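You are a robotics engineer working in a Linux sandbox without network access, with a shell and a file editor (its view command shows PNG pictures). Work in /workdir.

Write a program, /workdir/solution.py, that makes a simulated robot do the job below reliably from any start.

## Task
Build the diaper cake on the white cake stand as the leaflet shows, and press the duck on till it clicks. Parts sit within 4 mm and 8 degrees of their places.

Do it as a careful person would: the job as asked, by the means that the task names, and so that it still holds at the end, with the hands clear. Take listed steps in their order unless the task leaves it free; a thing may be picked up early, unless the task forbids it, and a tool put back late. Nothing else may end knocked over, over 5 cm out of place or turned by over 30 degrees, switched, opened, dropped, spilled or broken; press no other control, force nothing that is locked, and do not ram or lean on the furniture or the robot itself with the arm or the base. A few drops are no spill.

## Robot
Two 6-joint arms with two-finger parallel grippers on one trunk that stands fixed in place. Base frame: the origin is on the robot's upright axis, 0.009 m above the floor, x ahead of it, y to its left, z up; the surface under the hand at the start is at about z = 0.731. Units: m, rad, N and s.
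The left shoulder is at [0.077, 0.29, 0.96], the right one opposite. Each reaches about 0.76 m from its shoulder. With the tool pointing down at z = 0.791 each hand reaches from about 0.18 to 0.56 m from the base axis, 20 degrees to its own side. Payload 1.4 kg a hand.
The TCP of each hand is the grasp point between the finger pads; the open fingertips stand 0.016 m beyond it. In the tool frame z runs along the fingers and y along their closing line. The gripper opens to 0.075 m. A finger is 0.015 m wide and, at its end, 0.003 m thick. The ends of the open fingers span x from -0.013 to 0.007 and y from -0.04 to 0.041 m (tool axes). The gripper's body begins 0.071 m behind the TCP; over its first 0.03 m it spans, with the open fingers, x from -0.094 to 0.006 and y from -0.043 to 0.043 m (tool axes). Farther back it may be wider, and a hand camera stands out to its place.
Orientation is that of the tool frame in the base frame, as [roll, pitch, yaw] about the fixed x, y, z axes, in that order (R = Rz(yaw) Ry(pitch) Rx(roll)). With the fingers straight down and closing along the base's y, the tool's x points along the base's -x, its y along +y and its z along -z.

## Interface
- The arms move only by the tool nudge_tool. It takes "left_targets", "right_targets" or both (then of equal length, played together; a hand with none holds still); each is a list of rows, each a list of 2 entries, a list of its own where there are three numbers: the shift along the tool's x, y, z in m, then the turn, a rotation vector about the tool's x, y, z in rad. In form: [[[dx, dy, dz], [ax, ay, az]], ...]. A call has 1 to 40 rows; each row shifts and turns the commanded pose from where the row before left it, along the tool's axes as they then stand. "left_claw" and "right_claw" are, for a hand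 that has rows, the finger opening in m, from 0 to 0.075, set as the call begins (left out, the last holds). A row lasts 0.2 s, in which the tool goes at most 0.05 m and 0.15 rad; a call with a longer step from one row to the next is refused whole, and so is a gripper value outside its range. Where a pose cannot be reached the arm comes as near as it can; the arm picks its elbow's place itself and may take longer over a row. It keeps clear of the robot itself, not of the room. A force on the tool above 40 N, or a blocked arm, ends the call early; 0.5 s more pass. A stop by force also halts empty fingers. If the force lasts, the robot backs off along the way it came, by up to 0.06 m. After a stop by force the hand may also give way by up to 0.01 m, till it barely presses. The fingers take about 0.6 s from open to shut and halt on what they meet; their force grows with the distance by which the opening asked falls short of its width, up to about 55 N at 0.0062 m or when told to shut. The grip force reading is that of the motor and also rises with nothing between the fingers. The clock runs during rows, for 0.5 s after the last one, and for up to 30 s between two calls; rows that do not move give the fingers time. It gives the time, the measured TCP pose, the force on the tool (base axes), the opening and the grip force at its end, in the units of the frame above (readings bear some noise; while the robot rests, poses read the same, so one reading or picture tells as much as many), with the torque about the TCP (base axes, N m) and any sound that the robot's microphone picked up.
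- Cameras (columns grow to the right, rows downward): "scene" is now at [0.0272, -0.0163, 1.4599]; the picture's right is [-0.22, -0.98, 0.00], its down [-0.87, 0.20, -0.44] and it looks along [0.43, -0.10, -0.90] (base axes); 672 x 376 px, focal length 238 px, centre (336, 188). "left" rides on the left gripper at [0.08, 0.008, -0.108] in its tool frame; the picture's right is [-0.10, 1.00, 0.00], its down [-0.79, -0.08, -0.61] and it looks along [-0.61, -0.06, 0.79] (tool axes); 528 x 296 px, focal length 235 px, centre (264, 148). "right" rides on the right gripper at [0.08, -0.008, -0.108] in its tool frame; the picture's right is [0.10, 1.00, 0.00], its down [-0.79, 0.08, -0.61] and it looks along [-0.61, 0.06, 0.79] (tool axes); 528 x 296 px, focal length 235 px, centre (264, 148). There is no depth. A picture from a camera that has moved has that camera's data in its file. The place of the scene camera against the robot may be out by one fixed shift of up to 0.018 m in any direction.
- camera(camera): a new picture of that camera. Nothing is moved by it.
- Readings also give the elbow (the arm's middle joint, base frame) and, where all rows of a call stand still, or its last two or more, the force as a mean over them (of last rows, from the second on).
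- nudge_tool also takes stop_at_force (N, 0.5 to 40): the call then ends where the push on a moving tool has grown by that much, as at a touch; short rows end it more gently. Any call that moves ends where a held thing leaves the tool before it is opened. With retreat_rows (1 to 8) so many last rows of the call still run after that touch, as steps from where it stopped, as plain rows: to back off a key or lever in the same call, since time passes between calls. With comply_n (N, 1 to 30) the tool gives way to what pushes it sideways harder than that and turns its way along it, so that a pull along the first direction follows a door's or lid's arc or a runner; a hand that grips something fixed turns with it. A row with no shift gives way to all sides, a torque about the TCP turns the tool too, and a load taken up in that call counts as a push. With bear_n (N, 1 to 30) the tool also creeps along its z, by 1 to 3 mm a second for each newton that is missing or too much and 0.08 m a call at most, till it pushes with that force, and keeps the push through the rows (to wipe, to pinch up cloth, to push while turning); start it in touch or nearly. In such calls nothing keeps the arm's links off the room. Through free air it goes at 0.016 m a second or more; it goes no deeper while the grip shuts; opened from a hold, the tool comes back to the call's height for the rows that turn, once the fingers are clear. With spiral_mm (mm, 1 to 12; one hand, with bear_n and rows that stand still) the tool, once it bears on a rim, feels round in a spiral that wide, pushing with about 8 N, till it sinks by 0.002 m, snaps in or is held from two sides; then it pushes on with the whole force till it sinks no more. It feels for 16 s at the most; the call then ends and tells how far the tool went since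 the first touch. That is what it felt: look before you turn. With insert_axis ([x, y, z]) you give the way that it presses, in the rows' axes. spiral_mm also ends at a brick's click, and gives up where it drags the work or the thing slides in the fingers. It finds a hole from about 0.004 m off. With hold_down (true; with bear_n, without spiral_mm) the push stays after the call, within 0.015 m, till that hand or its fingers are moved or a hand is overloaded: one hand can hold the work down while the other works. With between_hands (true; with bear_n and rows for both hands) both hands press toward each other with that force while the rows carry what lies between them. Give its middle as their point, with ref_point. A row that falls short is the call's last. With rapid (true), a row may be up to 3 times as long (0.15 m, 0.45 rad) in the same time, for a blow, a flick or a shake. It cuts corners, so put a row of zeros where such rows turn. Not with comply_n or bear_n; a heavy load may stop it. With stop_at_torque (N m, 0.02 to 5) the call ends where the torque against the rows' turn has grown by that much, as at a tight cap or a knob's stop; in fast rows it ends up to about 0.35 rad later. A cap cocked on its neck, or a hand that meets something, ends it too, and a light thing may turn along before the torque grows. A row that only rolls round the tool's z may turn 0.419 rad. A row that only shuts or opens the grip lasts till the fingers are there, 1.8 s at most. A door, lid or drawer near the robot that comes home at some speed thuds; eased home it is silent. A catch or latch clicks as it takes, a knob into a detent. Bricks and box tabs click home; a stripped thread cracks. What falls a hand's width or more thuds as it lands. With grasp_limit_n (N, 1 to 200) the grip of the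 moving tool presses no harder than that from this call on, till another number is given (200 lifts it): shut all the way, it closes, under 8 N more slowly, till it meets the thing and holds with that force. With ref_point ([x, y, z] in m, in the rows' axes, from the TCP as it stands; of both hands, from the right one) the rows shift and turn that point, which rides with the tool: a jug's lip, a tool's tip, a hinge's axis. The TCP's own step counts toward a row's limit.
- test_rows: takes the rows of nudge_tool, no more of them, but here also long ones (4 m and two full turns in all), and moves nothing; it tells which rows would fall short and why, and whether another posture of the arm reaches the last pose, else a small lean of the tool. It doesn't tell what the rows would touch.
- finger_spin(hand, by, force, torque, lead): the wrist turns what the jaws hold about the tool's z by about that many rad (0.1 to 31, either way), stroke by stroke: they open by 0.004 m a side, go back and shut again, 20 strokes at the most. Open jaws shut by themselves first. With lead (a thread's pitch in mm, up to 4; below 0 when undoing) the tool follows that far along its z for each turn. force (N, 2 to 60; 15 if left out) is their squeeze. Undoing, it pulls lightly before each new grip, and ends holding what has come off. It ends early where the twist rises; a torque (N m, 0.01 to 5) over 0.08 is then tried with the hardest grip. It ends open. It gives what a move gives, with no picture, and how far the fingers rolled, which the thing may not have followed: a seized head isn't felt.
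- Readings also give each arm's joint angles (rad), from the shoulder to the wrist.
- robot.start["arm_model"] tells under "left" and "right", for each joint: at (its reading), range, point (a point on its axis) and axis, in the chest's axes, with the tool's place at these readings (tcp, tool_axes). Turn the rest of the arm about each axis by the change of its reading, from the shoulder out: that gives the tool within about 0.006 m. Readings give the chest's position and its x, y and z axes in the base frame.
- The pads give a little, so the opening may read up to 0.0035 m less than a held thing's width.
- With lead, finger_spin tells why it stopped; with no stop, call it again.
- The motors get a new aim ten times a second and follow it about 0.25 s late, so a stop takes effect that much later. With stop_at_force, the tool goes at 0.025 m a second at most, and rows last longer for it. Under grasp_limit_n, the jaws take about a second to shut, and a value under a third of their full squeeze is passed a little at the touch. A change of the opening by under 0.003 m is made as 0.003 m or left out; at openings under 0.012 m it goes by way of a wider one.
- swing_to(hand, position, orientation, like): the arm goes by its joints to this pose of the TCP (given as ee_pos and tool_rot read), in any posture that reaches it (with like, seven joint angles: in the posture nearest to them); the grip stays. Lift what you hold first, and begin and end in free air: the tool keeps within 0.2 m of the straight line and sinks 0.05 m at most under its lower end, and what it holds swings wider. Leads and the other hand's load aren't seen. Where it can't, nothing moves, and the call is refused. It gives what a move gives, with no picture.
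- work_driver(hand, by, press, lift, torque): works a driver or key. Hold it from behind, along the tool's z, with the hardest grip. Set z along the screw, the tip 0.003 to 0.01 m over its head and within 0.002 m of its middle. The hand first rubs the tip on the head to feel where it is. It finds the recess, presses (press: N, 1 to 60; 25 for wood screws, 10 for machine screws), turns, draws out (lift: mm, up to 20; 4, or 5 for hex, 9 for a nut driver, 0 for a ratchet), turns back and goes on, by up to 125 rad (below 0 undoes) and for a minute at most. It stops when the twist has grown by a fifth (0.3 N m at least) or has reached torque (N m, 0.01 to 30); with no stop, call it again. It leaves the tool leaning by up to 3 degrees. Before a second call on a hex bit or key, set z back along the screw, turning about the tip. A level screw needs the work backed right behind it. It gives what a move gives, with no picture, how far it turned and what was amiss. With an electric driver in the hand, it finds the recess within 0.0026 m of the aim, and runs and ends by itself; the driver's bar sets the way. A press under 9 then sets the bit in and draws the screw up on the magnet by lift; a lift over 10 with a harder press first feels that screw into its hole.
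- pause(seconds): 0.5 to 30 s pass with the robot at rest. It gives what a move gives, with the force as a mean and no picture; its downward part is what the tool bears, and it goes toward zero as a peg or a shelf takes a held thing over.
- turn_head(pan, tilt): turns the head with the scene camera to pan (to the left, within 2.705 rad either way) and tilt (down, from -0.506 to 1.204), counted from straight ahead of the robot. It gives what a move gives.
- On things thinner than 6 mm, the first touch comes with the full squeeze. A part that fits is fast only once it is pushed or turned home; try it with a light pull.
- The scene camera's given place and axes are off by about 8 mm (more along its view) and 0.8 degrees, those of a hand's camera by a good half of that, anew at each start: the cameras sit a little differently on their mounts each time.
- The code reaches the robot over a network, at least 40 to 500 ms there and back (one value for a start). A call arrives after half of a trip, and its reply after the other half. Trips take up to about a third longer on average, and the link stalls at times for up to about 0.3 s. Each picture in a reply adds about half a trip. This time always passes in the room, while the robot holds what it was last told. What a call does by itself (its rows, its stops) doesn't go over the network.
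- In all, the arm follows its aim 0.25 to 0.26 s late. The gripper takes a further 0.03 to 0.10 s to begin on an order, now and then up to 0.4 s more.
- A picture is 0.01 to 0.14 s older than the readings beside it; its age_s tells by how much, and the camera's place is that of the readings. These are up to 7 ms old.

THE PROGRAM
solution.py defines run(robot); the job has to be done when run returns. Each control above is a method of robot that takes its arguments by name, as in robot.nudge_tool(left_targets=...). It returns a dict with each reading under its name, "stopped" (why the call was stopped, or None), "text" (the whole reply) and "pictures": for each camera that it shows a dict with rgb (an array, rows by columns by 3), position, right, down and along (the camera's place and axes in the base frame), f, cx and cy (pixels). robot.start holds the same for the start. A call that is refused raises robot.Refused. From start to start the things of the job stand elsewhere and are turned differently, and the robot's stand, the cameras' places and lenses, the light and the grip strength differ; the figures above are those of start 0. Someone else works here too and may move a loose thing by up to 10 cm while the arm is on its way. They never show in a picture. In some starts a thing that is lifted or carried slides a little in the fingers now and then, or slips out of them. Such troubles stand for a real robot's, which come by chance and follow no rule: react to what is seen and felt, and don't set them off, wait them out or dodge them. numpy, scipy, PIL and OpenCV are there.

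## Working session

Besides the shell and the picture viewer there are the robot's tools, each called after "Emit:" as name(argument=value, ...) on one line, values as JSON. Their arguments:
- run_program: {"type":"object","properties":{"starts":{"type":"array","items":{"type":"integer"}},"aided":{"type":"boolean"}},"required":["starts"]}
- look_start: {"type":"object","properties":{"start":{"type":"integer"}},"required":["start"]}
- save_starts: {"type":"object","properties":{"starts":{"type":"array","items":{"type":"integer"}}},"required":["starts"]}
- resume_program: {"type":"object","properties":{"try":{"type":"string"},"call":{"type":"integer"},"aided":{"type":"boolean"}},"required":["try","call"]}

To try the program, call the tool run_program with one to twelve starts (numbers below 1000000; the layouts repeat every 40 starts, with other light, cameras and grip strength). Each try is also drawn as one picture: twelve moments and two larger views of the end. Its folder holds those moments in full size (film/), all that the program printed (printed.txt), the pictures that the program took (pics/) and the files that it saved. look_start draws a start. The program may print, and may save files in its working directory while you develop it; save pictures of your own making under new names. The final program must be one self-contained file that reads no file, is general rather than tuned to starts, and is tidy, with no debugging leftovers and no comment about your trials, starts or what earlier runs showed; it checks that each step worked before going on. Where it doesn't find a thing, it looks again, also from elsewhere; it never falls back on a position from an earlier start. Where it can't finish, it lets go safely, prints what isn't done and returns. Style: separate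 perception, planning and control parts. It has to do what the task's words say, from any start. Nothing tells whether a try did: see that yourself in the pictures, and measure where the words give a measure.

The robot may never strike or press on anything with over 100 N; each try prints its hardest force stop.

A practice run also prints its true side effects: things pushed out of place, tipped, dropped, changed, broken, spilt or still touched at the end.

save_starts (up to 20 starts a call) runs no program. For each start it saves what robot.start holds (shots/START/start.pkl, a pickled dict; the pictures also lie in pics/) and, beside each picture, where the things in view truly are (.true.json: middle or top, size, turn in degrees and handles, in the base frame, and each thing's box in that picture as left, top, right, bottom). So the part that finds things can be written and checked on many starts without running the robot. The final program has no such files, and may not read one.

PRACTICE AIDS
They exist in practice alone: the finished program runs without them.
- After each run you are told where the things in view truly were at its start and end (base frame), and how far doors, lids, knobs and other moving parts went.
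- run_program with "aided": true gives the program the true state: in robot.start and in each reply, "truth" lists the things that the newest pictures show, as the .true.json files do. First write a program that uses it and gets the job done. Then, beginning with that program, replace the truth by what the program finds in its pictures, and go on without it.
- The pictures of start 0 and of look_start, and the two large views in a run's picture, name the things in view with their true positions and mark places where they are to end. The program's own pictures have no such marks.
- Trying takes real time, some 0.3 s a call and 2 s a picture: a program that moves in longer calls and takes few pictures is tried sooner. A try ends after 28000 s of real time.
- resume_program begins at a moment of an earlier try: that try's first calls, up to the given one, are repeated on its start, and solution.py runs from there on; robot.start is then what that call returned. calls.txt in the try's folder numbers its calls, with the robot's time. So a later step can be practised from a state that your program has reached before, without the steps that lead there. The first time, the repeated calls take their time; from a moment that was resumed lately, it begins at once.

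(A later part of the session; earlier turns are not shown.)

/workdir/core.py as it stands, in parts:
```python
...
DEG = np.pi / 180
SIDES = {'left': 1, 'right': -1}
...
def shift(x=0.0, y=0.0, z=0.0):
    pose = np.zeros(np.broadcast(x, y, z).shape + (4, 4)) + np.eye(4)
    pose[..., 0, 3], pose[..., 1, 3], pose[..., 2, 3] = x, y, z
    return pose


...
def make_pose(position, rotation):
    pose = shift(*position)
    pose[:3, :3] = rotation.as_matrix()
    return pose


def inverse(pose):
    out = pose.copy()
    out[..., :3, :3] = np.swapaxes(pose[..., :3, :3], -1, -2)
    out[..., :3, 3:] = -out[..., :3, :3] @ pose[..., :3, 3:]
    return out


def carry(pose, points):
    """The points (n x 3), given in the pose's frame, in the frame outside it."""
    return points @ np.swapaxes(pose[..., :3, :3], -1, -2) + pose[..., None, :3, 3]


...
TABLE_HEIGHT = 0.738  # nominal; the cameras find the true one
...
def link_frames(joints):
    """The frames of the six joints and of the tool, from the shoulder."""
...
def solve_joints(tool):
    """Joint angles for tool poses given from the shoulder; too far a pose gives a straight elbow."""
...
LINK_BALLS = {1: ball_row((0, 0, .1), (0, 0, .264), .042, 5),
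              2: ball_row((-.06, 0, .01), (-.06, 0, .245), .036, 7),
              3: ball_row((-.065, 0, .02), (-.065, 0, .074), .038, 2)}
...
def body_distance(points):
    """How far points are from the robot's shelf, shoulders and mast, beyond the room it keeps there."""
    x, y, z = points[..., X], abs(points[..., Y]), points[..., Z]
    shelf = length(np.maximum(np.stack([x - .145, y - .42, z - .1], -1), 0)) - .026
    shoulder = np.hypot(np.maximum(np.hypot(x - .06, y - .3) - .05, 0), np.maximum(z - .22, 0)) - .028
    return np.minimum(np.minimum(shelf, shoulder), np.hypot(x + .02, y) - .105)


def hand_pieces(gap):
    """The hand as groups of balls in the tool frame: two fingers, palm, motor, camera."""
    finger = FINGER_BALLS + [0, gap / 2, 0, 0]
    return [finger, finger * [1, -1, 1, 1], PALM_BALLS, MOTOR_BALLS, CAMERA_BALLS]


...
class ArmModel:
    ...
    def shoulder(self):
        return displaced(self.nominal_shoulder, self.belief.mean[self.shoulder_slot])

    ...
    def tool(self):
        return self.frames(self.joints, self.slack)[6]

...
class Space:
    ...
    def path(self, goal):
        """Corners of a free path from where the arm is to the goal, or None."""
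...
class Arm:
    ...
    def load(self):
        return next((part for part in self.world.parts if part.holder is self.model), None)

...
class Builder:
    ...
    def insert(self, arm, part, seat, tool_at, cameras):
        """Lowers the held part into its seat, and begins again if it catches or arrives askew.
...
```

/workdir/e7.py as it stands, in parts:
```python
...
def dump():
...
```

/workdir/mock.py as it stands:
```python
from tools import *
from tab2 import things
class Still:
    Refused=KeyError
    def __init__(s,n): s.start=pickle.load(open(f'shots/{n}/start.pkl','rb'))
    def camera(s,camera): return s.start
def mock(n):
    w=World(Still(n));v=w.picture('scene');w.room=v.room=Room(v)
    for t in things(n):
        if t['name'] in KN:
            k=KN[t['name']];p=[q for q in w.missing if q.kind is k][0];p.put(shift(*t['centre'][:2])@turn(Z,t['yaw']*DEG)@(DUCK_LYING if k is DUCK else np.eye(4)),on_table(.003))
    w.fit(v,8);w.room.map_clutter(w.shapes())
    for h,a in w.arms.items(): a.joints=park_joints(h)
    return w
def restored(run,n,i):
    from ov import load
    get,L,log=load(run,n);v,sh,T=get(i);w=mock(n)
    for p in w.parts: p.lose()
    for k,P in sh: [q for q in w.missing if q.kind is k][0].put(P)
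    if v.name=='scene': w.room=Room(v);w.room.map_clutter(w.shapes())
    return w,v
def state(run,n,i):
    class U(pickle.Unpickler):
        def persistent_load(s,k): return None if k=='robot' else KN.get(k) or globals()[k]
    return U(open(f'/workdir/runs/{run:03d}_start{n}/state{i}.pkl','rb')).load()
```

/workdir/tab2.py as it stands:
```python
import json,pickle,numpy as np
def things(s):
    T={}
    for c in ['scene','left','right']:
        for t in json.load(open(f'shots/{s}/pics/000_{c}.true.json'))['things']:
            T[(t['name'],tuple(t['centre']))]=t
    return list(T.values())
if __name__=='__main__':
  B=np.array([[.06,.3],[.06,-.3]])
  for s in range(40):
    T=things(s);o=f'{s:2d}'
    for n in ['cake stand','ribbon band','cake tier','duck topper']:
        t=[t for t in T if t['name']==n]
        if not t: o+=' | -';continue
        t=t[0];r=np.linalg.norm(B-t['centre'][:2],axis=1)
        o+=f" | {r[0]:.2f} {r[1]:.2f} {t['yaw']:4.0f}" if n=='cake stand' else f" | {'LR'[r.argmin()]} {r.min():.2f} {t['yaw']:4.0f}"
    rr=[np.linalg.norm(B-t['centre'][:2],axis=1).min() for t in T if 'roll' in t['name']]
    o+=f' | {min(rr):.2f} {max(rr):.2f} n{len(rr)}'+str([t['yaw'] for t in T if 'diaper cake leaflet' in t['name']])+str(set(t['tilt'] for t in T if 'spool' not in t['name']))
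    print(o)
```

Emit:
run_program(starts=[137,106,107,108,110,111,112,113,114,115,116,117], aided=true)

```text
start 137: the program ran to its end; ended at 1100 s after 659 calls; force stops 0; side effects: none; picture: runs/028_start137/film.png
truly, at the start (base frame, m): cake stand middle [0.411, 0.115, 0.851], turned -78.0 degrees; ribbon band middle [0.43, 0.363, 0.769], turned -72.0 degrees; cake tier middle [0.53, -0.093, 0.768], turned 39.0 degrees; diaper roll middle [0.535, 0.243, 0.788], turned -124.0 degrees; diaper roll middle [0.234, 0.358, 0.788], turned 110.0 degrees; diaper roll middle [0.271, 0.273, 0.788], turned -1.0 degrees; diaper roll middle [0.459, 0.506, 0.788], turned 13.0 degrees; diaper roll middle [0.247, 0.466, 0.788], turned 167.0 degrees; diaper roll middle [0.332, 0.517, 0.788], turned -157.0 degrees; terry roll middle [0.338, -0.25, 0.788], turned -178.0 degrees; terry roll middle [0.385, -0.133, 0.788], turned -134.0 degrees; terry roll middle [0.269, 0.014, 0.788], turned -48.0 degrees; terry roll middle [0.227, 0.123, 0.788], turned 74.0 degrees; duck topper middle [0.533, -0.291, 0.762], turned -90.0 degrees; diaper cake leaflet middle [0.659, 0.463, 0.878], turned -70.0 degrees
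truly, at the end (base frame, m): cake stand middle [0.41, 0.115, 0.851], turned -78.0 degrees; ribbon band middle [0.41, 0.118, 0.785], turned -155.0 degrees; cake tier middle [0.411, 0.116, 0.874], turned -160.0 degrees; diaper roll middle [0.37, 0.148, 0.809], turned -126.0 degrees; diaper roll middle [0.43, 0.069, 0.809], turned -20.0 degrees; diaper roll middle [0.362, 0.108, 0.809], turned -17.0 degrees; diaper roll middle [0.388, 0.072, 0.809], turned 88.0 degrees; terry roll middle [0.399, 0.086, 0.898], turned -135.0 degrees; terry roll middle [0.422, 0.144, 0.898], turned -157.0 degrees; terry roll middle [0.441, 0.103, 0.898], turned -16.0 degrees; terry roll middle [0.383, 0.127, 0.898], turned -178.0 degrees; duck topper middle [0.41, 0.115, 0.978], turned -155.0 degrees; narrow yellow spool middle [0.284, 0.759, 0.78], turned 13.0 degrees; narrow red spool middle [0.272, 0.812, 0.78], turned 13.0 degrees
Setback: the diaper roll is not between the fingers
The cake is built and the duck has clicked.

start 106: the program ran to its end; ended at 1016 s after 620 calls; force stops 0; side effects: none; picture: runs/028_start106/film.png
truly, at the start (base frame, m): cake stand middle [0.509, 0.011, 0.85], turned -171.0 degrees; ribbon band middle [0.518, 0.239, 0.767], turned -79.0 degrees; cake tier middle [0.635, -0.215, 0.766], turned 4.0 degrees; diaper roll middle [0.438, 0.386, 0.787], turned 39.0 degrees; diaper roll middle [0.268, 0.071, 0.787], turned 56.0 degrees; diaper roll middle [0.299, 0.226, 0.787], turned -139.0 degrees; diaper roll middle [0.367, 0.381, 0.787], turned -63.0 degrees; diaper roll middle [0.284, 0.438, 0.787], turned 133.0 degrees; diaper roll middle [0.488, 0.482, 0.787], turned -163.0 degrees; diaper roll middle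 [0.267, 0.354, 0.787], turned -96.0 degrees; terry roll middle [0.351, 0.057, 0.787], turned -145.0 degrees; terry roll middle [0.351, -0.207, 0.787], turned 151.0 degrees; terry roll middle [0.537, -0.361, 0.787], turned -129.0 degrees; terry roll middle [0.374, -0.358, 0.787], turned -142.0 degrees; duck topper middle [0.446, -0.18, 0.761], turned 93.0 degrees
truly, at the end (base frame, m): cake stand middle [0.509, 0.011, 0.85], turned -171.0 degrees; ribbon band middle [0.51, 0.012, 0.783], turned 143.0 degrees; cake tier middle [0.51, 0.012, 0.872], turned 143.0 degrees; diaper roll middle [0.519, 0.06, 0.808], turned -36.0 degrees; diaper roll middle [0.48, -0.03, 0.808], turned 155.0 degrees; diaper roll middle [0.479, 0.05, 0.808], turned -114.0 degrees; diaper roll middle [0.461, 0.012, 0.808], turned -33.0 degrees; terry roll middle [0.541, 0.015, 0.897], turned -175.0 degrees; terry roll middle [0.506, 0.041, 0.897], turned 153.0 degrees; terry roll middle [0.514, -0.02, 0.897], turned -37.0 degrees; terry roll middle [0.48, 0.008, 0.897], turned -117.0 degrees; duck topper middle [0.508, 0.012, 0.977], turned 146.0 degrees; wide purple spool middle [0.303, 0.637, 0.779], turned 8.0 degrees; wide pink spool middle [0.294, 0.704, 0.779], turned 8.0 degrees; narrow yellow spool middle [0.428, 0.648, 0.779], turned 8.0 degrees; wide teal spool middle [0.285, 0.771, 0.779], turned 8.0 degrees
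The cake is built and the duck has clicked.

start 107: the program ran to its end; ended at 1164 s after 736 calls; force stops 0; side effects: none; picture: runs/028_start107/film.png
truly, at the start (base frame, m): cake stand middle [0.581, -0.005, 0.835], turned -83.0 degrees; ribbon band middle [0.6, 0.213, 0.753], turned -169.0 degrees; cake tier middle [0.713, -0.277, 0.752], turned 142.0 degrees; diaper roll middle [0.429, 0.132, 0.773], turned -66.0 degrees; diaper roll middle [0.399, 0.229, 0.773], turned -156.0 degrees; diaper roll middle [0.38, 0.42, 0.773], turned -142.0 degrees; diaper roll middle [0.433, -0.028, 0.773], turned 14.0 degrees; diaper roll middle [0.389, 0.335, 0.773], turned 94.0 degrees; diaper roll middle [0.479, 0.426, 0.773], turned -93.0 degrees; terry roll middle [0.446, -0.2, 0.773], turned 157.0 degrees; terry roll middle [0.426, -0.35, 0.773], turned 14.0 degrees; terry roll middle [0.451, -0.12, 0.773], turned -98.0 degrees; terry roll middle [0.552, -0.241, 0.773], turned 142.0 degrees; duck topper middle [0.512, -0.362, 0.747], turned -138.0 degrees
truly, at the end (base frame, m): cake stand middle [0.581, -0.005, 0.835], turned -83.0 degrees; ribbon band middle [0.581, -0.002, 0.769], turned 177.0 degrees; cake tier middle [0.581, -0.004, 0.858], turned -178.0 degrees; diaper roll middle [0.577, -0.056, 0.794], turned -170.0 degrees; diaper roll middle [0.532, 0.006, 0.794], turned 166.0 degrees; diaper roll middle [0.56, 0.041, 0.794], turned 53.0 degrees; diaper roll middle [0.541, -0.034, 0.794], turned -134.0 degrees; terry roll middle [0.559, 0.017, 0.883], turned -165.0 degrees; terry roll middle [0.557, -0.026, 0.883], turned 89.0 degrees; terry roll middle [0.601, -0.03, 0.883], turned -9.0 degrees; terry roll middle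 [0.603, 0.015, 0.883], turned 170.0 degrees; duck topper middle [0.58, -0.005, 0.963], turned 178.0 degrees; wide purple spool middle [0.362, 0.634, 0.765], turned 10.0 degrees; wide pink spool middle [0.351, 0.7, 0.765], turned 10.0 degrees; wide teal spool middle [0.34, 0.767, 0.765], turned 10.0 degrees; spool rest middle [0.345, 0.734, 0.737], turned -80.0 degrees
The cake is built and the duck has clicked.

start 108: the program ran to its end; ended at 1254 s after 774 calls; force stops 0; side effects: none; picture: runs/028_start108/film.png
truly, at the start (base frame, m): cake stand middle [0.58, -0.013, 0.849], turned 116.0 degrees; ribbon band middle [0.592, 0.216, 0.767], turned -72.0 degrees; cake tier middle [0.73, -0.215, 0.766], turned -19.0 degrees; diaper roll middle [0.431, 0.235, 0.786], turned -23.0 degrees; diaper roll middle [0.361, 0.298, 0.786], turned -136.0 degrees; diaper roll middle [0.402, -0.019, 0.786], turned 167.0 degrees; diaper roll middle [0.327, 0.152, 0.786], turned 44.0 degrees; diaper roll middle [0.366, 0.372, 0.786], turned 175.0 degrees; diaper roll middle [0.358, 0.063, 0.786], turned -141.0 degrees; diaper roll middle [0.551, 0.364, 0.786], turned -41.0 degrees; terry roll middle [0.445, -0.179, 0.786], turned 6.0 degrees; terry roll middle [0.332, -0.036, 0.786], turned 106.0 degrees; terry roll middle [0.487, -0.335, 0.786], turned 6.0 degrees; terry roll middle [0.409, -0.342, 0.786], turned 89.0 degrees; duck topper middle [0.546, -0.418, 0.76], turned -70.0 degrees
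truly, at the end (base frame, m): cake stand middle [0.58, -0.013, 0.849], turned 116.0 degrees; ribbon band middle [0.582, -0.014, 0.783], turned 38.0 degrees; cake tier middle [0.581, -0.013, 0.872], turned 37.0 degrees; diaper roll middle [0.549, 0.028, 0.807], turned -23.0 degrees; diaper roll middle [0.59, 0.037, 0.807], turned -163.0 degrees; diaper roll middle [0.549, -0.05, 0.807], turned -1.0 degrees; diaper roll middle [0.531, -0.011, 0.807], turned 127.0 degrees; diaper roll middle [0.589, -0.061, 0.807], turned -128.0 degrees; terry roll middle [0.584, 0.018, 0.896], turned 94.0 degrees; terry roll middle [0.577, -0.042, 0.896], turned 64.0 degrees; terry roll middle [0.55, -0.008, 0.896], turned 85.0 degrees; duck topper middle [0.581, -0.012, 0.976], turned 35.0 degrees; wide purple spool middle [0.258, 0.577, 0.778], turned 14.0 degrees; wide pink spool middle [0.242, 0.642, 0.778], turned 14.0 degrees; wide teal spool middle [0.225, 0.708, 0.778], turned 14.0 degrees; narrow yellow spool middle [0.381, 0.6, 0.778], turned 14.0 degrees
The cake is built and the duck has clicked.

start 110: the program ran to its end; ended at 1141 s after 700 calls; force stops 0; side effects: none; picture: runs/028_start110/film.png
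truly, at the start (base frame, m): cake stand middle [0.424, 0.02, 0.836], turned -87.0 degrees; ribbon band middle [0.436, 0.268, 0.754], turned -97.0 degrees; cake tier middle [0.196, -0.303, 0.753], turned -17.0 degrees; diaper roll middle [0.228, 0.081, 0.773], turned 122.0 degrees; diaper roll middle [0.271, 0.173, 0.773], turned 58.0 degrees; diaper roll middle [0.326, 0.498, 0.773], turned 140.0 degrees; diaper roll middle [0.305, 0.271, 0.773], turned -5.0 degrees; diaper roll middle [0.453, 0.415, 0.773], turned 92.0 degrees; diaper roll middle [0.261, 0.368, 0.773], turned 134.0 degrees; diaper roll middle [0.334, 0.399, 0.773], turned 158.0 degrees; terry roll middle [0.455, -0.283, 0.773], turned -84.0 degrees; terry roll middle [0.328, -0.163, 0.773], turned -43.0 degrees; terry roll middle [0.241, -0.124, 0.773], turned 142.0 degrees; terry roll middle [0.199, -0.027, 0.773], turned 97.0 degrees; duck topper middle [0.53, -0.186, 0.747], turned -130.0 degrees
truly, at the end (base frame, m): cake stand middle [0.424, 0.02, 0.836], turned -87.0 degrees; ribbon band middle [0.422, 0.023, 0.77], turned -164.0 degrees; cake tier middle [0.423, 0.021, 0.859], turned -162.0 degrees; diaper roll middle [0.394, -0.022, 0.794], turned 25.0 degrees; diaper roll middle [0.389, 0.056, 0.794], turned -165.0 degrees; diaper roll middle [0.437, -0.027, 0.794], turned -10.0 degrees; diaper roll middle [0.374, 0.014, 0.794], turned 21.0 degrees; diaper roll middle [0.429, 0.07, 0.794], turned 175.0 degrees; terry roll middle [0.396, 0.035, 0.883], turned -85.0 degrees; terry roll middle [0.451, 0.005, 0.883], turned -19.0 degrees; terry roll middle [0.437, 0.047, 0.883], turned 148.0 degrees; terry roll middle [0.199, -0.027, 0.773], turned 97.0 degrees; duck topper middle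 [0.53, -0.186, 0.747], turned -130.0 degrees; wide purple spool middle [0.336, 0.672, 0.765], turned -3.0 degrees; wide pink spool middle [0.34, 0.74, 0.765], turned -3.0 degrees; narrow yellow spool middle [0.46, 0.658, 0.765], turned -3.0 degrees
Setback: the right arm did not get there: out of reach
Setback: the right arm did not get there: out of reach
Setback: the right arm did not get there: out of reach
Setback: the right arm did not get there: out of reach
Setback: the right arm did not get there: out of reach
Setback: the right arm did not get there: out of reach
Setback: the right arm did not get there: out of reach
Not done: terry roll: 1 of 4 not in place; duck topper: 1 of 1 not in place; the duck has not clicked

start 111: the program ran to its end; ended at 1051 s after 660 calls; force stops 0; side effects: none; picture: runs/028_start111/film.png
truly, at the start (base frame, m): cake stand middle [0.533, -0.028, 0.853], turned 95.0 degrees; ribbon band middle [0.542, 0.179, 0.771], turned -90.0 degrees; cake tier middle [0.611, -0.256, 0.77], turned -78.0 degrees; diaper roll middle [0.379, 0.229, 0.79], turned 168.0 degrees; diaper roll middle [0.381, 0.118, 0.79], turned 60.0 degrees; diaper roll middle [0.353, -0.069, 0.79], turned -58.0 degrees; diaper roll middle [0.387, 0.322, 0.79], turned 7.0 degrees; diaper roll middle [0.318, 0.37, 0.79], turned -30.0 degrees; diaper roll middle [0.513, 0.382, 0.79], turned -9.0 degrees; diaper roll middle [0.374, 0.45, 0.79], turned -17.0 degrees; terry roll middle [0.553, -0.39, 0.79], turned -93.0 degrees; terry roll middle [0.453, -0.198, 0.79], turned -41.0 degrees; terry roll middle [0.384, -0.309, 0.79], turned -18.0 degrees; terry roll middle [0.369, 0.026, 0.79], turned 116.0 degrees; duck topper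 middle [0.448, -0.406, 0.764], turned 0.0 degrees; wide purple spool middle [0.374, 0.629, 0.782], turned 2.0 degrees
truly, at the end (base frame, m): cake stand middle [0.533, -0.028, 0.853], turned 95.0 degrees; ribbon band middle [0.536, -0.026, 0.787], turned 140.0 degrees; cake tier middle [0.533, -0.027, 0.876], turned 141.0 degrees; diaper roll middle [0.542, -0.076, 0.811], turned 73.0 degrees; diaper roll middle [0.5, -0.066, 0.811], turned -85.0 degrees; diaper roll middle [0.502, 0.01, 0.811], turned 16.0 degrees; diaper roll middle [0.485, -0.028, 0.811], turned 177.0 degrees; diaper roll middle [0.544, 0.019, 0.811], turned -112.0 degrees; terry roll middle [0.563, -0.023, 0.9], turned -68.0 degrees; terry roll middle [0.53, 0.002, 0.9], turned -30.0 degrees; terry roll middle [0.504, -0.03, 0.9], turned -10.0 degrees; terry roll middle [0.536, -0.058, 0.9], turned 128.0 degrees; duck topper middle [0.532, -0.027, 0.98], turned 143.0 degrees; wide purple spool middle [0.374, 0.629, 0.782], turned 2.0 degrees; wide pink spool middle [0.372, 0.697, 0.782], turned 2.0 degrees; wide teal spool middle [0.37, 0.764, 0.782], turned 2.0 degrees
The cake is built and the duck has clicked.

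start 112: the program ran to its end; ended at 1004 s after 600 calls; force stops 0; side effects: none; picture: runs/028_start112/film.png
truly, at the start (base frame, m): cake stand middle [0.434, -0.011, 0.841], turned -96.0 degrees; ribbon band middle [0.517, 0.244, 0.759], turned -98.0 degrees; cake tier middle [0.611, -0.184, 0.758], turned 5.0 degrees; diaper roll middle [0.283, -0.051, 0.778], turned -95.0 degrees; diaper roll middle [0.327, 0.169, 0.778], turned 27.0 degrees; diaper roll middle [0.278, 0.413, 0.778], turned -80.0 degrees; diaper roll middle [0.351, 0.358, 0.778], turned -75.0 degrees; diaper roll middle [0.575, 0.39, 0.778], turned 159.0 degrees; diaper roll middle [0.339, 0.527, 0.778], turned -99.0 degrees; diaper roll middle [0.461, 0.397, 0.778], turned -124.0 degrees; terry roll middle [0.404, -0.187, 0.778], turned -144.0 degrees; terry roll middle [0.618, -0.032, 0.778], turned -39.0 degrees; terry roll middle [0.257, -0.16, 0.778], turned -120.0 degrees; terry roll middle [0.341, -0.305, 0.778], turned 71.0 degrees; duck topper middle [0.426, -0.368, 0.752], turned 150.0 degrees
truly, at the end (base frame, m): cake stand middle [0.434, -0.011, 0.841], turned -96.0 degrees; ribbon band middle [0.435, -0.009, 0.775], turned 153.0 degrees; cake tier middle [0.434, -0.01, 0.864], turned 153.0 degrees; diaper roll middle [0.385, -0.018, 0.799], turned 125.0 degrees; diaper roll middle [0.411, -0.054, 0.799], turned -47.0 degrees; diaper roll middle [0.398, 0.022, 0.799], turned -126.0 degrees; diaper roll middle [0.435, 0.04, 0.799], turned 144.0 degrees; terry roll middle [0.463, -0.001, 0.888], turned -138.0 degrees; terry roll middle [0.405, -0.021, 0.888], turned -56.0 degrees; terry roll middle [0.426, 0.019, 0.888], turned -94.0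 degrees; terry roll middle [0.443, -0.04, 0.888], turned 144.0 degrees; duck topper middle [0.433, -0.011, 0.968], turned 153.0 degrees; wide purple spool middle [0.377, 0.676, 0.77], turned -4.0 degrees; wide pink spool middle [0.382, 0.743, 0.77], turned -4.0 degrees; narrow yellow spool middle [0.501, 0.66, 0.77], turned -4.0 degrees
The cake is built and the duck has clicked.

start 113: the program ran to its end; ended at 1088 s after 650 calls; force stops 0; side effects: none; picture: runs/028_start113/film.png
truly, at the start (base frame, m): cake stand middle [0.434, -0.039, 0.847], turned -94.0 degrees; ribbon band middle [0.513, 0.178, 0.765], turned -73.0 degrees; cake tier middle [0.614, -0.202, 0.764], turned 0.0 degrees; diaper roll middle [0.337, 0.405, 0.785], turned -146.0 degrees; diaper roll middle [0.367, 0.114, 0.785], turned -160.0 degrees; diaper roll middle [0.273, -0.175, 0.785], turned -24.0 degrees; diaper roll middle [0.268, -0.007, 0.785], turned -114.0 degrees; diaper roll middle [0.3, 0.208, 0.785], turned -179.0 degrees; diaper roll middle [0.334, 0.302, 0.785], turned 12.0 degrees; diaper roll middle [0.428, 0.344, 0.785], turned 5.0 degrees; terry roll middle [0.249, -0.344, 0.785], turned 172.0 degrees; terry roll middle [0.292, -0.27, 0.785], turned 180.0 degrees; terry roll middle [0.577, -0.379, 0.785], turned 171.0 degrees; terry roll middle [0.447, -0.225, 0.785], turned 37.0 degrees; duck topper middle [0.372, -0.478, 0.759], turned 62.0 degrees
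truly, at the end (base frame, m): cake stand middle [0.434, -0.039, 0.847], turned -94.0 degrees; ribbon band middle [0.435, -0.037, 0.781], turned 130.0 degrees; cake tier middle [0.434, -0.038, 0.87], turned 130.0 degrees; diaper roll middle [0.395, -0.07, 0.806], turned 103.0 degrees; diaper roll middle [0.435, -0.088, 0.806], turned -157.0 degrees; diaper roll middle [0.387, -0.028, 0.806], turned -133.0 degrees; diaper roll middle [0.411, 0.006, 0.806], turned -29.0 degrees; terry roll middle [0.404, -0.038, 0.895], turned -124.0 degrees; terry roll middle [0.437, -0.009, 0.895], turned -178.0 degrees; terry roll middle [0.431, -0.07, 0.895], turned -129.0 degrees; terry roll middle [0.464, -0.042, 0.895], turned 41.0 degrees; duck topper middle [0.433, -0.039, 0.975], turned 128.0 degrees; wide purple spool middle [0.349, 0.588, 0.777], turned -1.0 degrees; wide pink spool middle [0.35, 0.656, 0.777], turned -1.0 degrees; wide teal spool middle [0.35, 0.723, 0.777], turned -1.0 degrees; spool rest middle [0.35, 0.69, 0.749], turned -91.0 degrees
The cake is built and the duck has clicked.

start 114: the program ran to its end; ended at 1075 s after 654 calls; force stops 0; side effects: none; picture: runs/028_start114/film.png
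truly, at the start (base frame, m): cake stand middle [0.485, -0.167, 0.85], turned 86.0 degrees; ribbon band middle [0.544, 0.106, 0.768], turned 78.0 degrees; cake tier middle [0.578, -0.428, 0.767], turned 154.0 degrees; diaper roll middle [0.372, 0.144, 0.788], turned -14.0 degrees; diaper roll middle [0.394, 0.333, 0.788], turned -158.0 degrees; diaper roll middle [0.337, -0.002, 0.788], turned 58.0 degrees; diaper roll middle [0.361, 0.22, 0.788], turned 161.0 degrees; diaper roll middle [0.264, -0.078, 0.788], turned 18.0 degrees; diaper roll middle [0.485, 0.346, 0.788], turned -64.0 degrees; diaper roll middle [0.468, 0.259, 0.788], turned -109.0 degrees; terry roll middle [0.458, -0.372, 0.788], turned 78.0 degrees; terry roll middle [0.251, -0.318, 0.788], turned -105.0 degrees; terry roll middle [0.246, -0.201, 0.788], turned 133.0 degrees; terry roll middle [0.336, -0.17, 0.788], turned 65.0 degrees; duck topper middle [0.291, -0.493, 0.762], turned 20.0 degrees
truly, at the end (base frame, m): cake stand middle [0.485, -0.167, 0.85], turned 86.0 degrees; ribbon band middle [0.487, -0.164, 0.784], turned 134.0 degrees; cake tier middle [0.485, -0.167, 0.873], turned 132.0 degrees; diaper roll middle [0.436, -0.158, 0.809], turned 67.0 degrees; diaper roll middle [0.448, -0.202, 0.809], turned 106.0 degrees; diaper roll middle [0.503, -0.121, 0.809], turned -126.0 degrees; diaper roll middle [0.461, -0.122, 0.809], turned -119.0 degrees; terry roll middle [0.516, -0.169, 0.898], turned 97.0 degrees; terry roll middle [0.455, -0.166, 0.898], turned -30.0 degrees; terry roll middle [0.487, -0.137, 0.898], turned 164.0 degrees; terry roll middle [0.484, -0.199, 0.898], turned 91.0 degrees; duck topper middle [0.484, -0.166, 0.977], turned 134.0 degrees; wide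 purple spool middle [0.412, 0.527, 0.78], turned -6.0 degrees; wide pink spool middle [0.419, 0.594, 0.78], turned -6.0 degrees; wide teal spool middle [0.426, 0.662, 0.78], turned -6.0 degrees; spool rest middle [0.422, 0.628, 0.752], turned -96.0 degrees
The cake is built and the duck has clicked.

start 115: the program ran to its end; ended at 1163 s after 630 calls; force stops 0; side effects: none; picture: runs/028_start115/film.png
truly, at the start (base frame, m): cake stand middle [0.488, -0.065, 0.847], turned -93.0 degrees; ribbon band middle [0.525, 0.175, 0.765], turned -93.0 degrees; cake tier middle [0.425, -0.284, 0.764], turned -176.0 degrees; diaper roll middle [0.378, 0.169, 0.785], turned -72.0 degrees; diaper roll middle [0.374, 0.255, 0.785], turned -135.0 degrees; diaper roll middle [0.599, 0.385, 0.785], turned 122.0 degrees; diaper roll middle [0.282, 0.121, 0.785], turned -104.0 degrees; diaper roll middle [0.375, 0.329, 0.785], turned -17.0 degrees; diaper roll middle [0.513, 0.398, 0.785], turned -113.0 degrees; diaper roll middle [0.484, 0.326, 0.785], turned -175.0 degrees; terry roll middle [0.311, 0.034, 0.785], turned 171.0 degrees; terry roll middle [0.303, -0.046, 0.785], turned 55.0 degrees; terry roll middle [0.453, -0.472, 0.785], turned -157.0 degrees; terry roll middle [0.378, -0.392, 0.785], turned 74.0 degrees; duck topper middle [0.667, -0.257, 0.759], turned -149.0 degrees; wide purple spool middle [0.389, 0.627, 0.777], turned -2.0 degrees
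truly, at the end (base frame, m): cake stand middle [0.488, -0.065, 0.847], turned -93.0 degrees; ribbon band middle [0.489, -0.064, 0.781], turned 130.0 degrees; cake tier middle [0.488, -0.065, 0.87], turned 131.0 degrees; diaper roll middle [0.452, -0.097, 0.806], turned -111.0 degrees; diaper roll middle [0.507, -0.021, 0.806], turned 53.0 degrees; diaper roll middle [0.49, -0.114, 0.806], turned -126.0 degrees; diaper roll middle [0.44, -0.056, 0.806], turned -154.0 degrees; diaper roll middle [0.465, -0.021, 0.806], turned 152.0 degrees; terry roll middle [0.486, -0.096, 0.895], turned 176.0 degrees; terry roll middle [0.489, -0.036, 0.895], turned 58.0 degrees; terry roll middle [0.519, -0.068, 0.895], turned -123.0 degrees; terry roll middle [0.456, -0.064, 0.895], turned 88.0 degrees; duck topper middle [0.487, -0.065, 0.974], turned 131.0 degrees; wide purple spool middle [0.389, 0.627, 0.777], turned -2.0 degrees; wide pink spool middle [0.391, 0.695, 0.777], turned -2.0 degrees; wide teal spool middle [0.394, 0.762, 0.777], turned -2.0 degrees
The cake is built and the duck has clicked.

start 116: the program ran to its end; ended at 1256 s after 639 calls; force stops 0; side effects: none; picture: runs/028_start116/film.png
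truly, at the start (base frame, m): cake stand middle [0.475, -0.181, 0.842], turned -102.0 degrees; ribbon band middle [0.587, 0.035, 0.76], turned 76.0 degrees; cake tier middle [0.655, -0.331, 0.759], turned 96.0 degrees; diaper roll middle [0.396, 0.005, 0.779], turned 3.0 degrees; diaper roll middle [0.435, 0.124, 0.779], turned -51.0 degrees; diaper roll middle [0.63, -0.197, 0.779], turned -28.0 degrees; diaper roll middle [0.329, -0.099, 0.779], turned 18.0 degrees; diaper roll middle [0.566, 0.173, 0.779], turned -27.0 degrees; diaper roll middle [0.398, 0.288, 0.779], turned 136.0 degrees; diaper roll middle [0.451, 0.197, 0.779], turned -143.0 degrees; terry roll middle [0.311, -0.178, 0.779], turned -28.0 degrees; terry roll middle [0.392, -0.37, 0.779], turned 117.0 degrees; terry roll middle [0.484, -0.399, 0.779], turned 86.0 degrees; terry roll middle [0.367, -0.536, 0.779], turned -97.0 degrees; duck topper middle [0.233, -0.595, 0.753], turned 82.0 degrees; wide purple spool middle [0.516, 0.489, 0.771], turned -12.0 degrees
truly, at the end (base frame, m): cake stand middle [0.475, -0.181, 0.842], turned -102.0 degrees; ribbon band middle [0.477, -0.182, 0.776], turned 76.0 degrees; cake tier middle [0.475, -0.181, 0.865], turned 74.0 degrees; diaper roll middle [0.436, -0.211, 0.8], turned -45.0 degrees; diaper roll middle [0.495, -0.137, 0.8], turned -108.0 degrees; diaper roll middle [0.451, -0.136, 0.8], turned -10.0 degrees; diaper roll middle [0.426, -0.17, 0.8], turned 174.0 degrees; terry roll middle [0.448, -0.198, 0.889], turned -36.0 degrees; terry roll middle [0.491, -0.207, 0.889], turned -177.0 degrees; terry roll middle [0.501, -0.165, 0.889], turned 118.0 degrees; terry roll middle [0.458, -0.155, 0.889], turned -89.0 degrees; duck topper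 middle [0.475, -0.18, 0.969], turned 80.0 degrees
The cake is built and the duck has clicked.

start 117: the program ran to its end; ended at 1295 s after 660 calls; force stops 0; side effects: none; picture: runs/028_start117/film.png
truly, at the start (base frame, m): cake stand middle [0.566, -0.032, 0.85], turned -11.0 degrees; ribbon band middle [0.641, 0.176, 0.768], turned -102.0 degrees; cake tier middle [0.741, -0.279, 0.767], turned 73.0 degrees; diaper roll middle [0.39, 0.097, 0.787], turned -43.0 degrees; diaper roll middle [0.414, 0.318, 0.787], turned -82.0 degrees; diaper roll middle [0.42, 0.391, 0.787], turned -29.0 degrees; diaper roll middle [0.687, 0.323, 0.787], turned -32.0 degrees; diaper roll middle [0.478, 0.204, 0.787], turned -9.0 degrees; diaper roll middle [0.393, 0.228, 0.787], turned -92.0 degrees; diaper roll middle [0.531, 0.333, 0.787], turned 94.0 degrees; terry roll middle [0.458, -0.381, 0.787], turned -87.0 degrees; terry roll middle [0.602, -0.369, 0.787], turned 50.0 degrees; terry roll middle [0.46, -0.173, 0.787], turned -120.0 degrees; terry roll middle [0.333, -0.402, 0.787], turned -84.0 degrees; duck topper middle [0.347, -0.251, 0.762], turned -31.0 degrees
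truly, at the end (base frame, m): cake stand middle [0.566, -0.032, 0.85], turned -11.0 degrees; ribbon band middle [0.568, -0.03, 0.784], turned 152.0 degrees; cake tier middle [0.567, -0.032, 0.873], turned 153.0 degrees; diaper roll middle [0.518, -0.04, 0.808], turned 173.0 degrees; diaper roll middle [0.528, 0.001, 0.808], turned -21.0 degrees; diaper roll middle [0.544, -0.075, 0.808], turned -54.0 degrees; diaper roll middle [0.566, 0.019, 0.808], turned 13.0 degrees; terry roll middle [0.558, -0.004, 0.897], turned -88.0 degrees; terry roll middle [0.596, -0.022, 0.897], turned 103.0 degrees; terry roll middle [0.577, -0.062, 0.897], turned -68.0 degrees; terry roll middle [0.538, -0.043, 0.897], turned -41.0 degrees; duck topper middle [0.565, -0.031, 0.977], turned 153.0 degrees
The cake is built and the duck has clicked.
```

```bash
cd /workdir; ls runs | tail -15 | tr '\n' ' '; python score.py 28; grep -E "FAILED|!!|PICK.*terry" runs/028_start110/trace.txt | cut -c1-260 | head -14
```

```text
026_start97 026_start98 026_start99 028_start106 028_start107 028_start108 028_start110 028_start111 028_start112 028_start113 028_start114 028_start115 028_start116 028_start117 028_start137 106 diapers [1.1 1.7 0.9 0.4 2.  1.9 2.6] terry [1.3 1.3 1.  2. ] (by band's turn max 2.9) tilt 0 band 1.6/-1/0° tier 0.4/-1/0° duck 0.7/0/4° snap
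107 diapers [1.3 1.7 1.5 2.3 2.4 1.4 0.3] terry [1.4 1.1 2.3 1.3] (by band's turn max 2.8) tilt 0 band 0.2/0/-0° tier 0.0/0/4° duck 0.3/1/0° snap
108 diapers [1.5 0.5 1.8 2.4 1.5 1.5 1.5] terry [1.3 0.3 2.  1.3] (by band's turn max 2.3) tilt 0 band 1.4/0/0° tier 0.9/0/-1° duck 0.7/0/-3° snap
110 diapers [0.8 2.2 2.7 0.7 2.4 1.6 1.8] terry [1.  1.1 1.2] (by band's turn max 3.9) tilt 0 band 1.2/0/-2° tier 0.7/0/0° duck 231.4/-216/32° NO SNAP
111 diapers [0.5 0.8 1.4 1.4 1.5 1.9 1.5] terry [2.2 0.9 2.1 0.9] (by band's turn max 2.5) tilt 0 band 1.1/0/-0° tier 0.7/0/0° duck 0.7/0/2° snap
112 diapers [2.1 0.8 0.6 2.3 1.  1.9 1.5] terry [1.  1.  1.3 0.6] (by band's turn max 3.0) tilt 0 band 0.8/0/1° tier 0.5/0/1° duck 0.5/0/1° snap
113 diapers [0.5 1.8 0.8 1.1 0.7 1.9 0.9] terry [2.  0.9 0.2 0.9] (by band's turn max 2.1) tilt 0 band 1.3/0/0° tier 0.8/0/0° duck 0.8/1/-2° snap
114 diapers [0.7 0.9 1.3 1.3 1.5 0.5 1.9] terry [0.6 1.  1.2 1.1] (by band's turn max 3.0) tilt 0 band 0.9/0/2° tier 1.0/0/-0° duck 0.7/0/2° snap
115 diapers [1.2 1.1 1.6 1.8 0.7 0.9 0.5] terry [0.2 2.2 0.8 1.6] (by band's turn max 2.5) tilt 0 band 1.6/0/-1° tier 1.0/0/0° duck 0.8/0/0° snap
116 diapers [1.4 0.3 1.4 1.1 1.7 2.4 0.5] terry [0.9 0.6 0.6 0.5] (by band's turn max 3.3) tilt 0 band 1.0/0/-1° tier 1.0/0/-3° duck 0.3/0/3° snap
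117 diapers [1.2 0.3 1.6 1.7 0.8 1.4 2. ] terry [2.  0.8 1.7 2.3] (by band's turn max 2.5) tilt 0 band 0.9/0/-0° tier 1.0/0/0° duck 0.8/0/0° snap
137 diapers [1.9 2.3 1.9 2.2 0.8 2.9 1.4] terry [0.  1.  2.3 2.2] (by band's turn max 3.5) tilt 0 band 1.3/0/1° tier 1.3/0/-4° duck 0.7/0/1° snap
533 PICK left terry roll [ 322. -166.   42.] pitch 30 q [-1.1  0.8  1.4  0.4  0.   0. ] t=1144 cpu=107
567 PICK left terry roll [ 236. -126.   42.] pitch 30 q [-1.1  0.6  1.8  0.3  0.3  0.5] t=1185 cpu=109
604 PICK right terry roll [ 449. -287.   42.] pitch 30 q [ 0.   0.4  2.2  0.1 -0.  -0.1] t=1231 cpu=112
645 PICK right terry roll [194. -28.  42.] pitch 30 q [ 0.9  0.4  2.1  0.8 -0.5 -1.8] t=1282 cpu=113
653    !! {'right hand out of reach, approached as far as the arm can': "row 1 (row 1: the arm would meet the robot's body; short by 0.004 m and 0.017 rad)"}
653 FAILED the right arm did not get there: out of reach
656 PICK right terry roll [194. -28.  42.] pitch 45 q [ 0.8  0.3  2.3  0.5 -0.8 -1.6] t=1298 cpu=115
661    !! {'right hand out of reach, approached as far as the arm can': "row 3 (row 3: the arm would meet the robot's body; short by 0.004 m and 0.0 rad)"}
661 FAILED the right arm did not get there: out of reach
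664 PICK right terry roll [193. -28.  42.] pitch 45 q [ 0.8  0.2  2.4  0.3 -0.8 -1.3] t=1309 cpu=116
669    !! {'right hand out of reach, approached as far as the arm can': "row 2 (row 2: the arm would meet the robot's body; short by 0.004 m and 0.0 rad)"}
669 FAILED the right arm did not get there: out of reach
671 PICK right terry roll [193. -28.  42.] pitch 15 q [1.1 0.2 2.2 0.5 0.2 0.7] t=1320 cpu=117
675    !! {'right hand out of reach, approached as far as the arm can': "row 5 (row 5: the arm would meet the robot's body; short by 0.006 m and 0.0 rad)"}
```

```bash
cd /workdir && cat > t_body3.py <<'E'
from tools import *
import glob
np.set_printoptions(precision=3)
def balls(side,o):
    sh=shift(.06,.3*SIDES[side],.96-TABLE_HEIGHT)
    T=shift(z=-TABLE_HEIGHT)@make_pose(o[side+'_ee_pos'],Rotation.from_euler('xyz',o[side+'_tool_rot']));q=solve_joints(inverse(sh)@T);F=sh@link_frames(q)
    g=[(6,b) for b in hand_pieces(o[side+'_finger_gap'])]+[(2,LINK_BALLS[2]),(3,LINK_BALLS[3])]
    return q,T,[np.c_[carry(F[i],b[:,:3]),b[:,3]] for i,b in g]
N='f1 f2 palm motor cam fore wrist'.split()
if __name__=='__main__':
  EV=[];OK=[]
  for d in sorted(glob.glob('runs/02*_start*')):
    try: log,looks=pickle.load(open(d+'/log.pkl','rb'))
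    except Exception: continue
    for i,(n,kw,o) in enumerate(log):
        for side in SIDES:
            if side+'_targets' not in kw: continue
            hit=any("robot's body" in str(v) and k.startswith(side) for k,v in o.items())
            if hit or o[side+'_ee_pos'][0]<.36 and o[side+'_ee_pos'][2]<.95:
                q,T,B=balls(side,o);D=[body_distance(b[:,:3])-b[:,3] for b in B];k=np.argmin([x.min() for x in D])
                (EV if hit else OK).append((d,i+1,side,q,T,B,D[k].min()))
                if hit: print(d[5:],i+1,side,T[:3,3],f'pitch {np.arccos(-T[2,2])/DEG:.0f}',N[k],f'{D[k].min()*1e3:.1f}',B[k][D[k].argmin()],o[side+'_finger_gap'])
  print(len(OK),np.sort([e[-1] for e in OK])[:20]*1e3);pickle.dump((EV,OK),open('/tmp/body.pkl','wb'))
E
python t_body3.py; cat > /tmp/t.py <<'E'
import sys; sys.path.insert(0,'/workdir')
from mock import *
b=state(28,110,653);w=b.world;a=w.arms['right']
np.set_printoptions(precision=4)
print(a.tool[:3,3],(a.nominal_shoulder@link_frames(a.joints))[6][:3,3],a.shoulder[:3,3],w.belief.mean[a.offset_slot])
E
python /tmp/t.py
```

```text
028_start110 653 right [ 0.203 -0.019  0.095] pitch 31 f1 0.5 [ 0.174 -0.047  0.105  0.002] 0.0677
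028_start110 661 right [ 0.208 -0.029  0.124] pitch 46 f1 4.7 [ 0.174 -0.044  0.115  0.002] 0.0677
028_start110 669 right [ 0.208 -0.029  0.119] pitch 46 f1 1.4 [ 0.172 -0.038  0.111  0.002] 0.0677
028_start110 675 right [ 0.191 -0.017  0.124] pitch 16 cam 1.7 [ 0.084 -0.064  0.213  0.016] 0.0677
028_start110 682 right [ 0.208 -0.041  0.126] pitch 58 f1 4.5 [ 0.175 -0.053  0.112  0.002] 0.0677
028_start110 689 right [ 0.208 -0.02   0.115] pitch 32 f1 2.0 [ 0.173 -0.036  0.108  0.002] 0.0677
028_start110 697 right [ 0.208 -0.04   0.121] pitch 67 f1 1.9 [ 0.173 -0.05   0.108  0.002] 0.0677
5099 [-8.06  -7.38  -7.234 -7.047 -6.939 -6.768 -6.763 -6.671 -6.663 -6.614 -6.213 -6.199 -5.92  -5.549 -5.542 -5.484 -5.463 -5.445 -5.182 -5.111]
[ 0.2033 -0.0345  0.0983] [ 0.2028 -0.0192  0.0952] [ 0.0611 -0.304   0.2266] [-0.0037  0.0122  0.0045  0.0253 -0.0011  0.0389]
```

```bash
cd /workdir && sed -i "s/runs\/02\*_start\*/runs\/0[12]*_start*/" t_body3.py && python t_body3.py 2>&1 | cut -c1-130 | awk '!s[$1]++ || n[$1]++<2' | head -30; cat > /tmp/t.py <<'E'
import sys; sys.path.insert(0,'/workdir')
from t_body3 import *
EV,OK=pickle.load(open('/tmp/body.pkl','rb'))
for k,n in enumerate(N):
    R=sorted([((body_distance(e[5][k][:,:3])-e[5][k][:,3]).min(),e[0],e[1],(body_distance(e[5][k][:,:3])-e[5][k][:,3]).argmin(),j) for j,e in enumerate(OK)]);seen=set()
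    for d,r,i,a,j in R:
        if r not in seen and len(seen)<3: seen.add(r);print(n,f'{d*1e3:.1f}',r[5:],i,OK[j][5][k][a],(hand_pieces(0)[k][a] if k<5 else ''))
E
python /tmp/t.py
```

```text
Traceback (most recent call last):
  File "/workdir/t_body3.py", line 15, in <module>
    for i,(n,kw,o) in enumerate(log):
          ^^^^^^^^
ValueError: too many values to unpack (expected 3)
f1 0.5 028_start110 652 [ 0.174 -0.047  0.105  0.002] [-0.019  0.002 -0.002  0.002]
f1 0.7 025_start109 619 [ 0.175 -0.278  0.103  0.003] [ 0.004  0.003 -0.013  0.003]
f1 1.2 023_start29 823 [ 0.175 -0.28   0.101  0.003] [ 0.004  0.003 -0.007  0.003]
f2 2.8 022_start29 745 [ 0.169 -0.443  0.105  0.004] [ 0.003 -0.004 -0.019  0.004]
f2 9.6 021_start12 181 [ 0.18  -0.221  0.118  0.004] [ 0.004 -0.021 -0.055  0.004]
f2 9.6 024_start57 706 [0.183 0.132 0.115 0.006] [-0.036 -0.006 -0.026  0.006]
palm 24.5 022_start29 739 [ 0.168 -0.42   0.16   0.014] [-0.006  0.    -0.075  0.014]
palm 25.5 022_start26 102 [0.204 0.308 0.127 0.014] [-0.006  0.031 -0.075  0.014]
palm 25.5 021_start12 182 [ 0.201 -0.203  0.135  0.014] [-0.006 -0.031 -0.075  0.014]
motor 33.8 025_start101 118 [0.205 0.038 0.172 0.034] [-0.044  0.    -0.185  0.034]
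motor 38.0 021_start15 194 [0.121 0.107 0.35  0.034] [-0.044  0.    -0.185  0.034]
motor 40.7 022_start30 101 [ 0.214 -0.001  0.173  0.034] [-0.044  0.    -0.185  0.034]
cam -8.1 022_start29 747 [ 0.07  -0.385  0.2    0.016] [ 0.087  0.008 -0.118  0.016]
cam -7.0 025_start109 617 [ 0.126 -0.356  0.225  0.016] [ 0.087  0.008 -0.118  0.016]
cam -5.5 023_start29 824 [ 0.127 -0.358  0.209  0.016] [ 0.087  0.008 -0.118  0.016]
fore 20.6 028_start106 77 [ 0.138 -0.034  0.42   0.036] 
fore 23.1 022_start26 103 [ 0.143 -0.015  0.389  0.036] 
fore 23.2 023_start29 462 [0.133 0.058 0.448 0.036] 
wrist 40.6 021_start15 194 [0.155 0.055 0.376 0.038] 
wrist 48.2 021_start12 304 [ 0.142 -0.101  0.376  0.038] 
wrist 54.9 022_start31 659 [0.174 0.041 0.423 0.038] 
```

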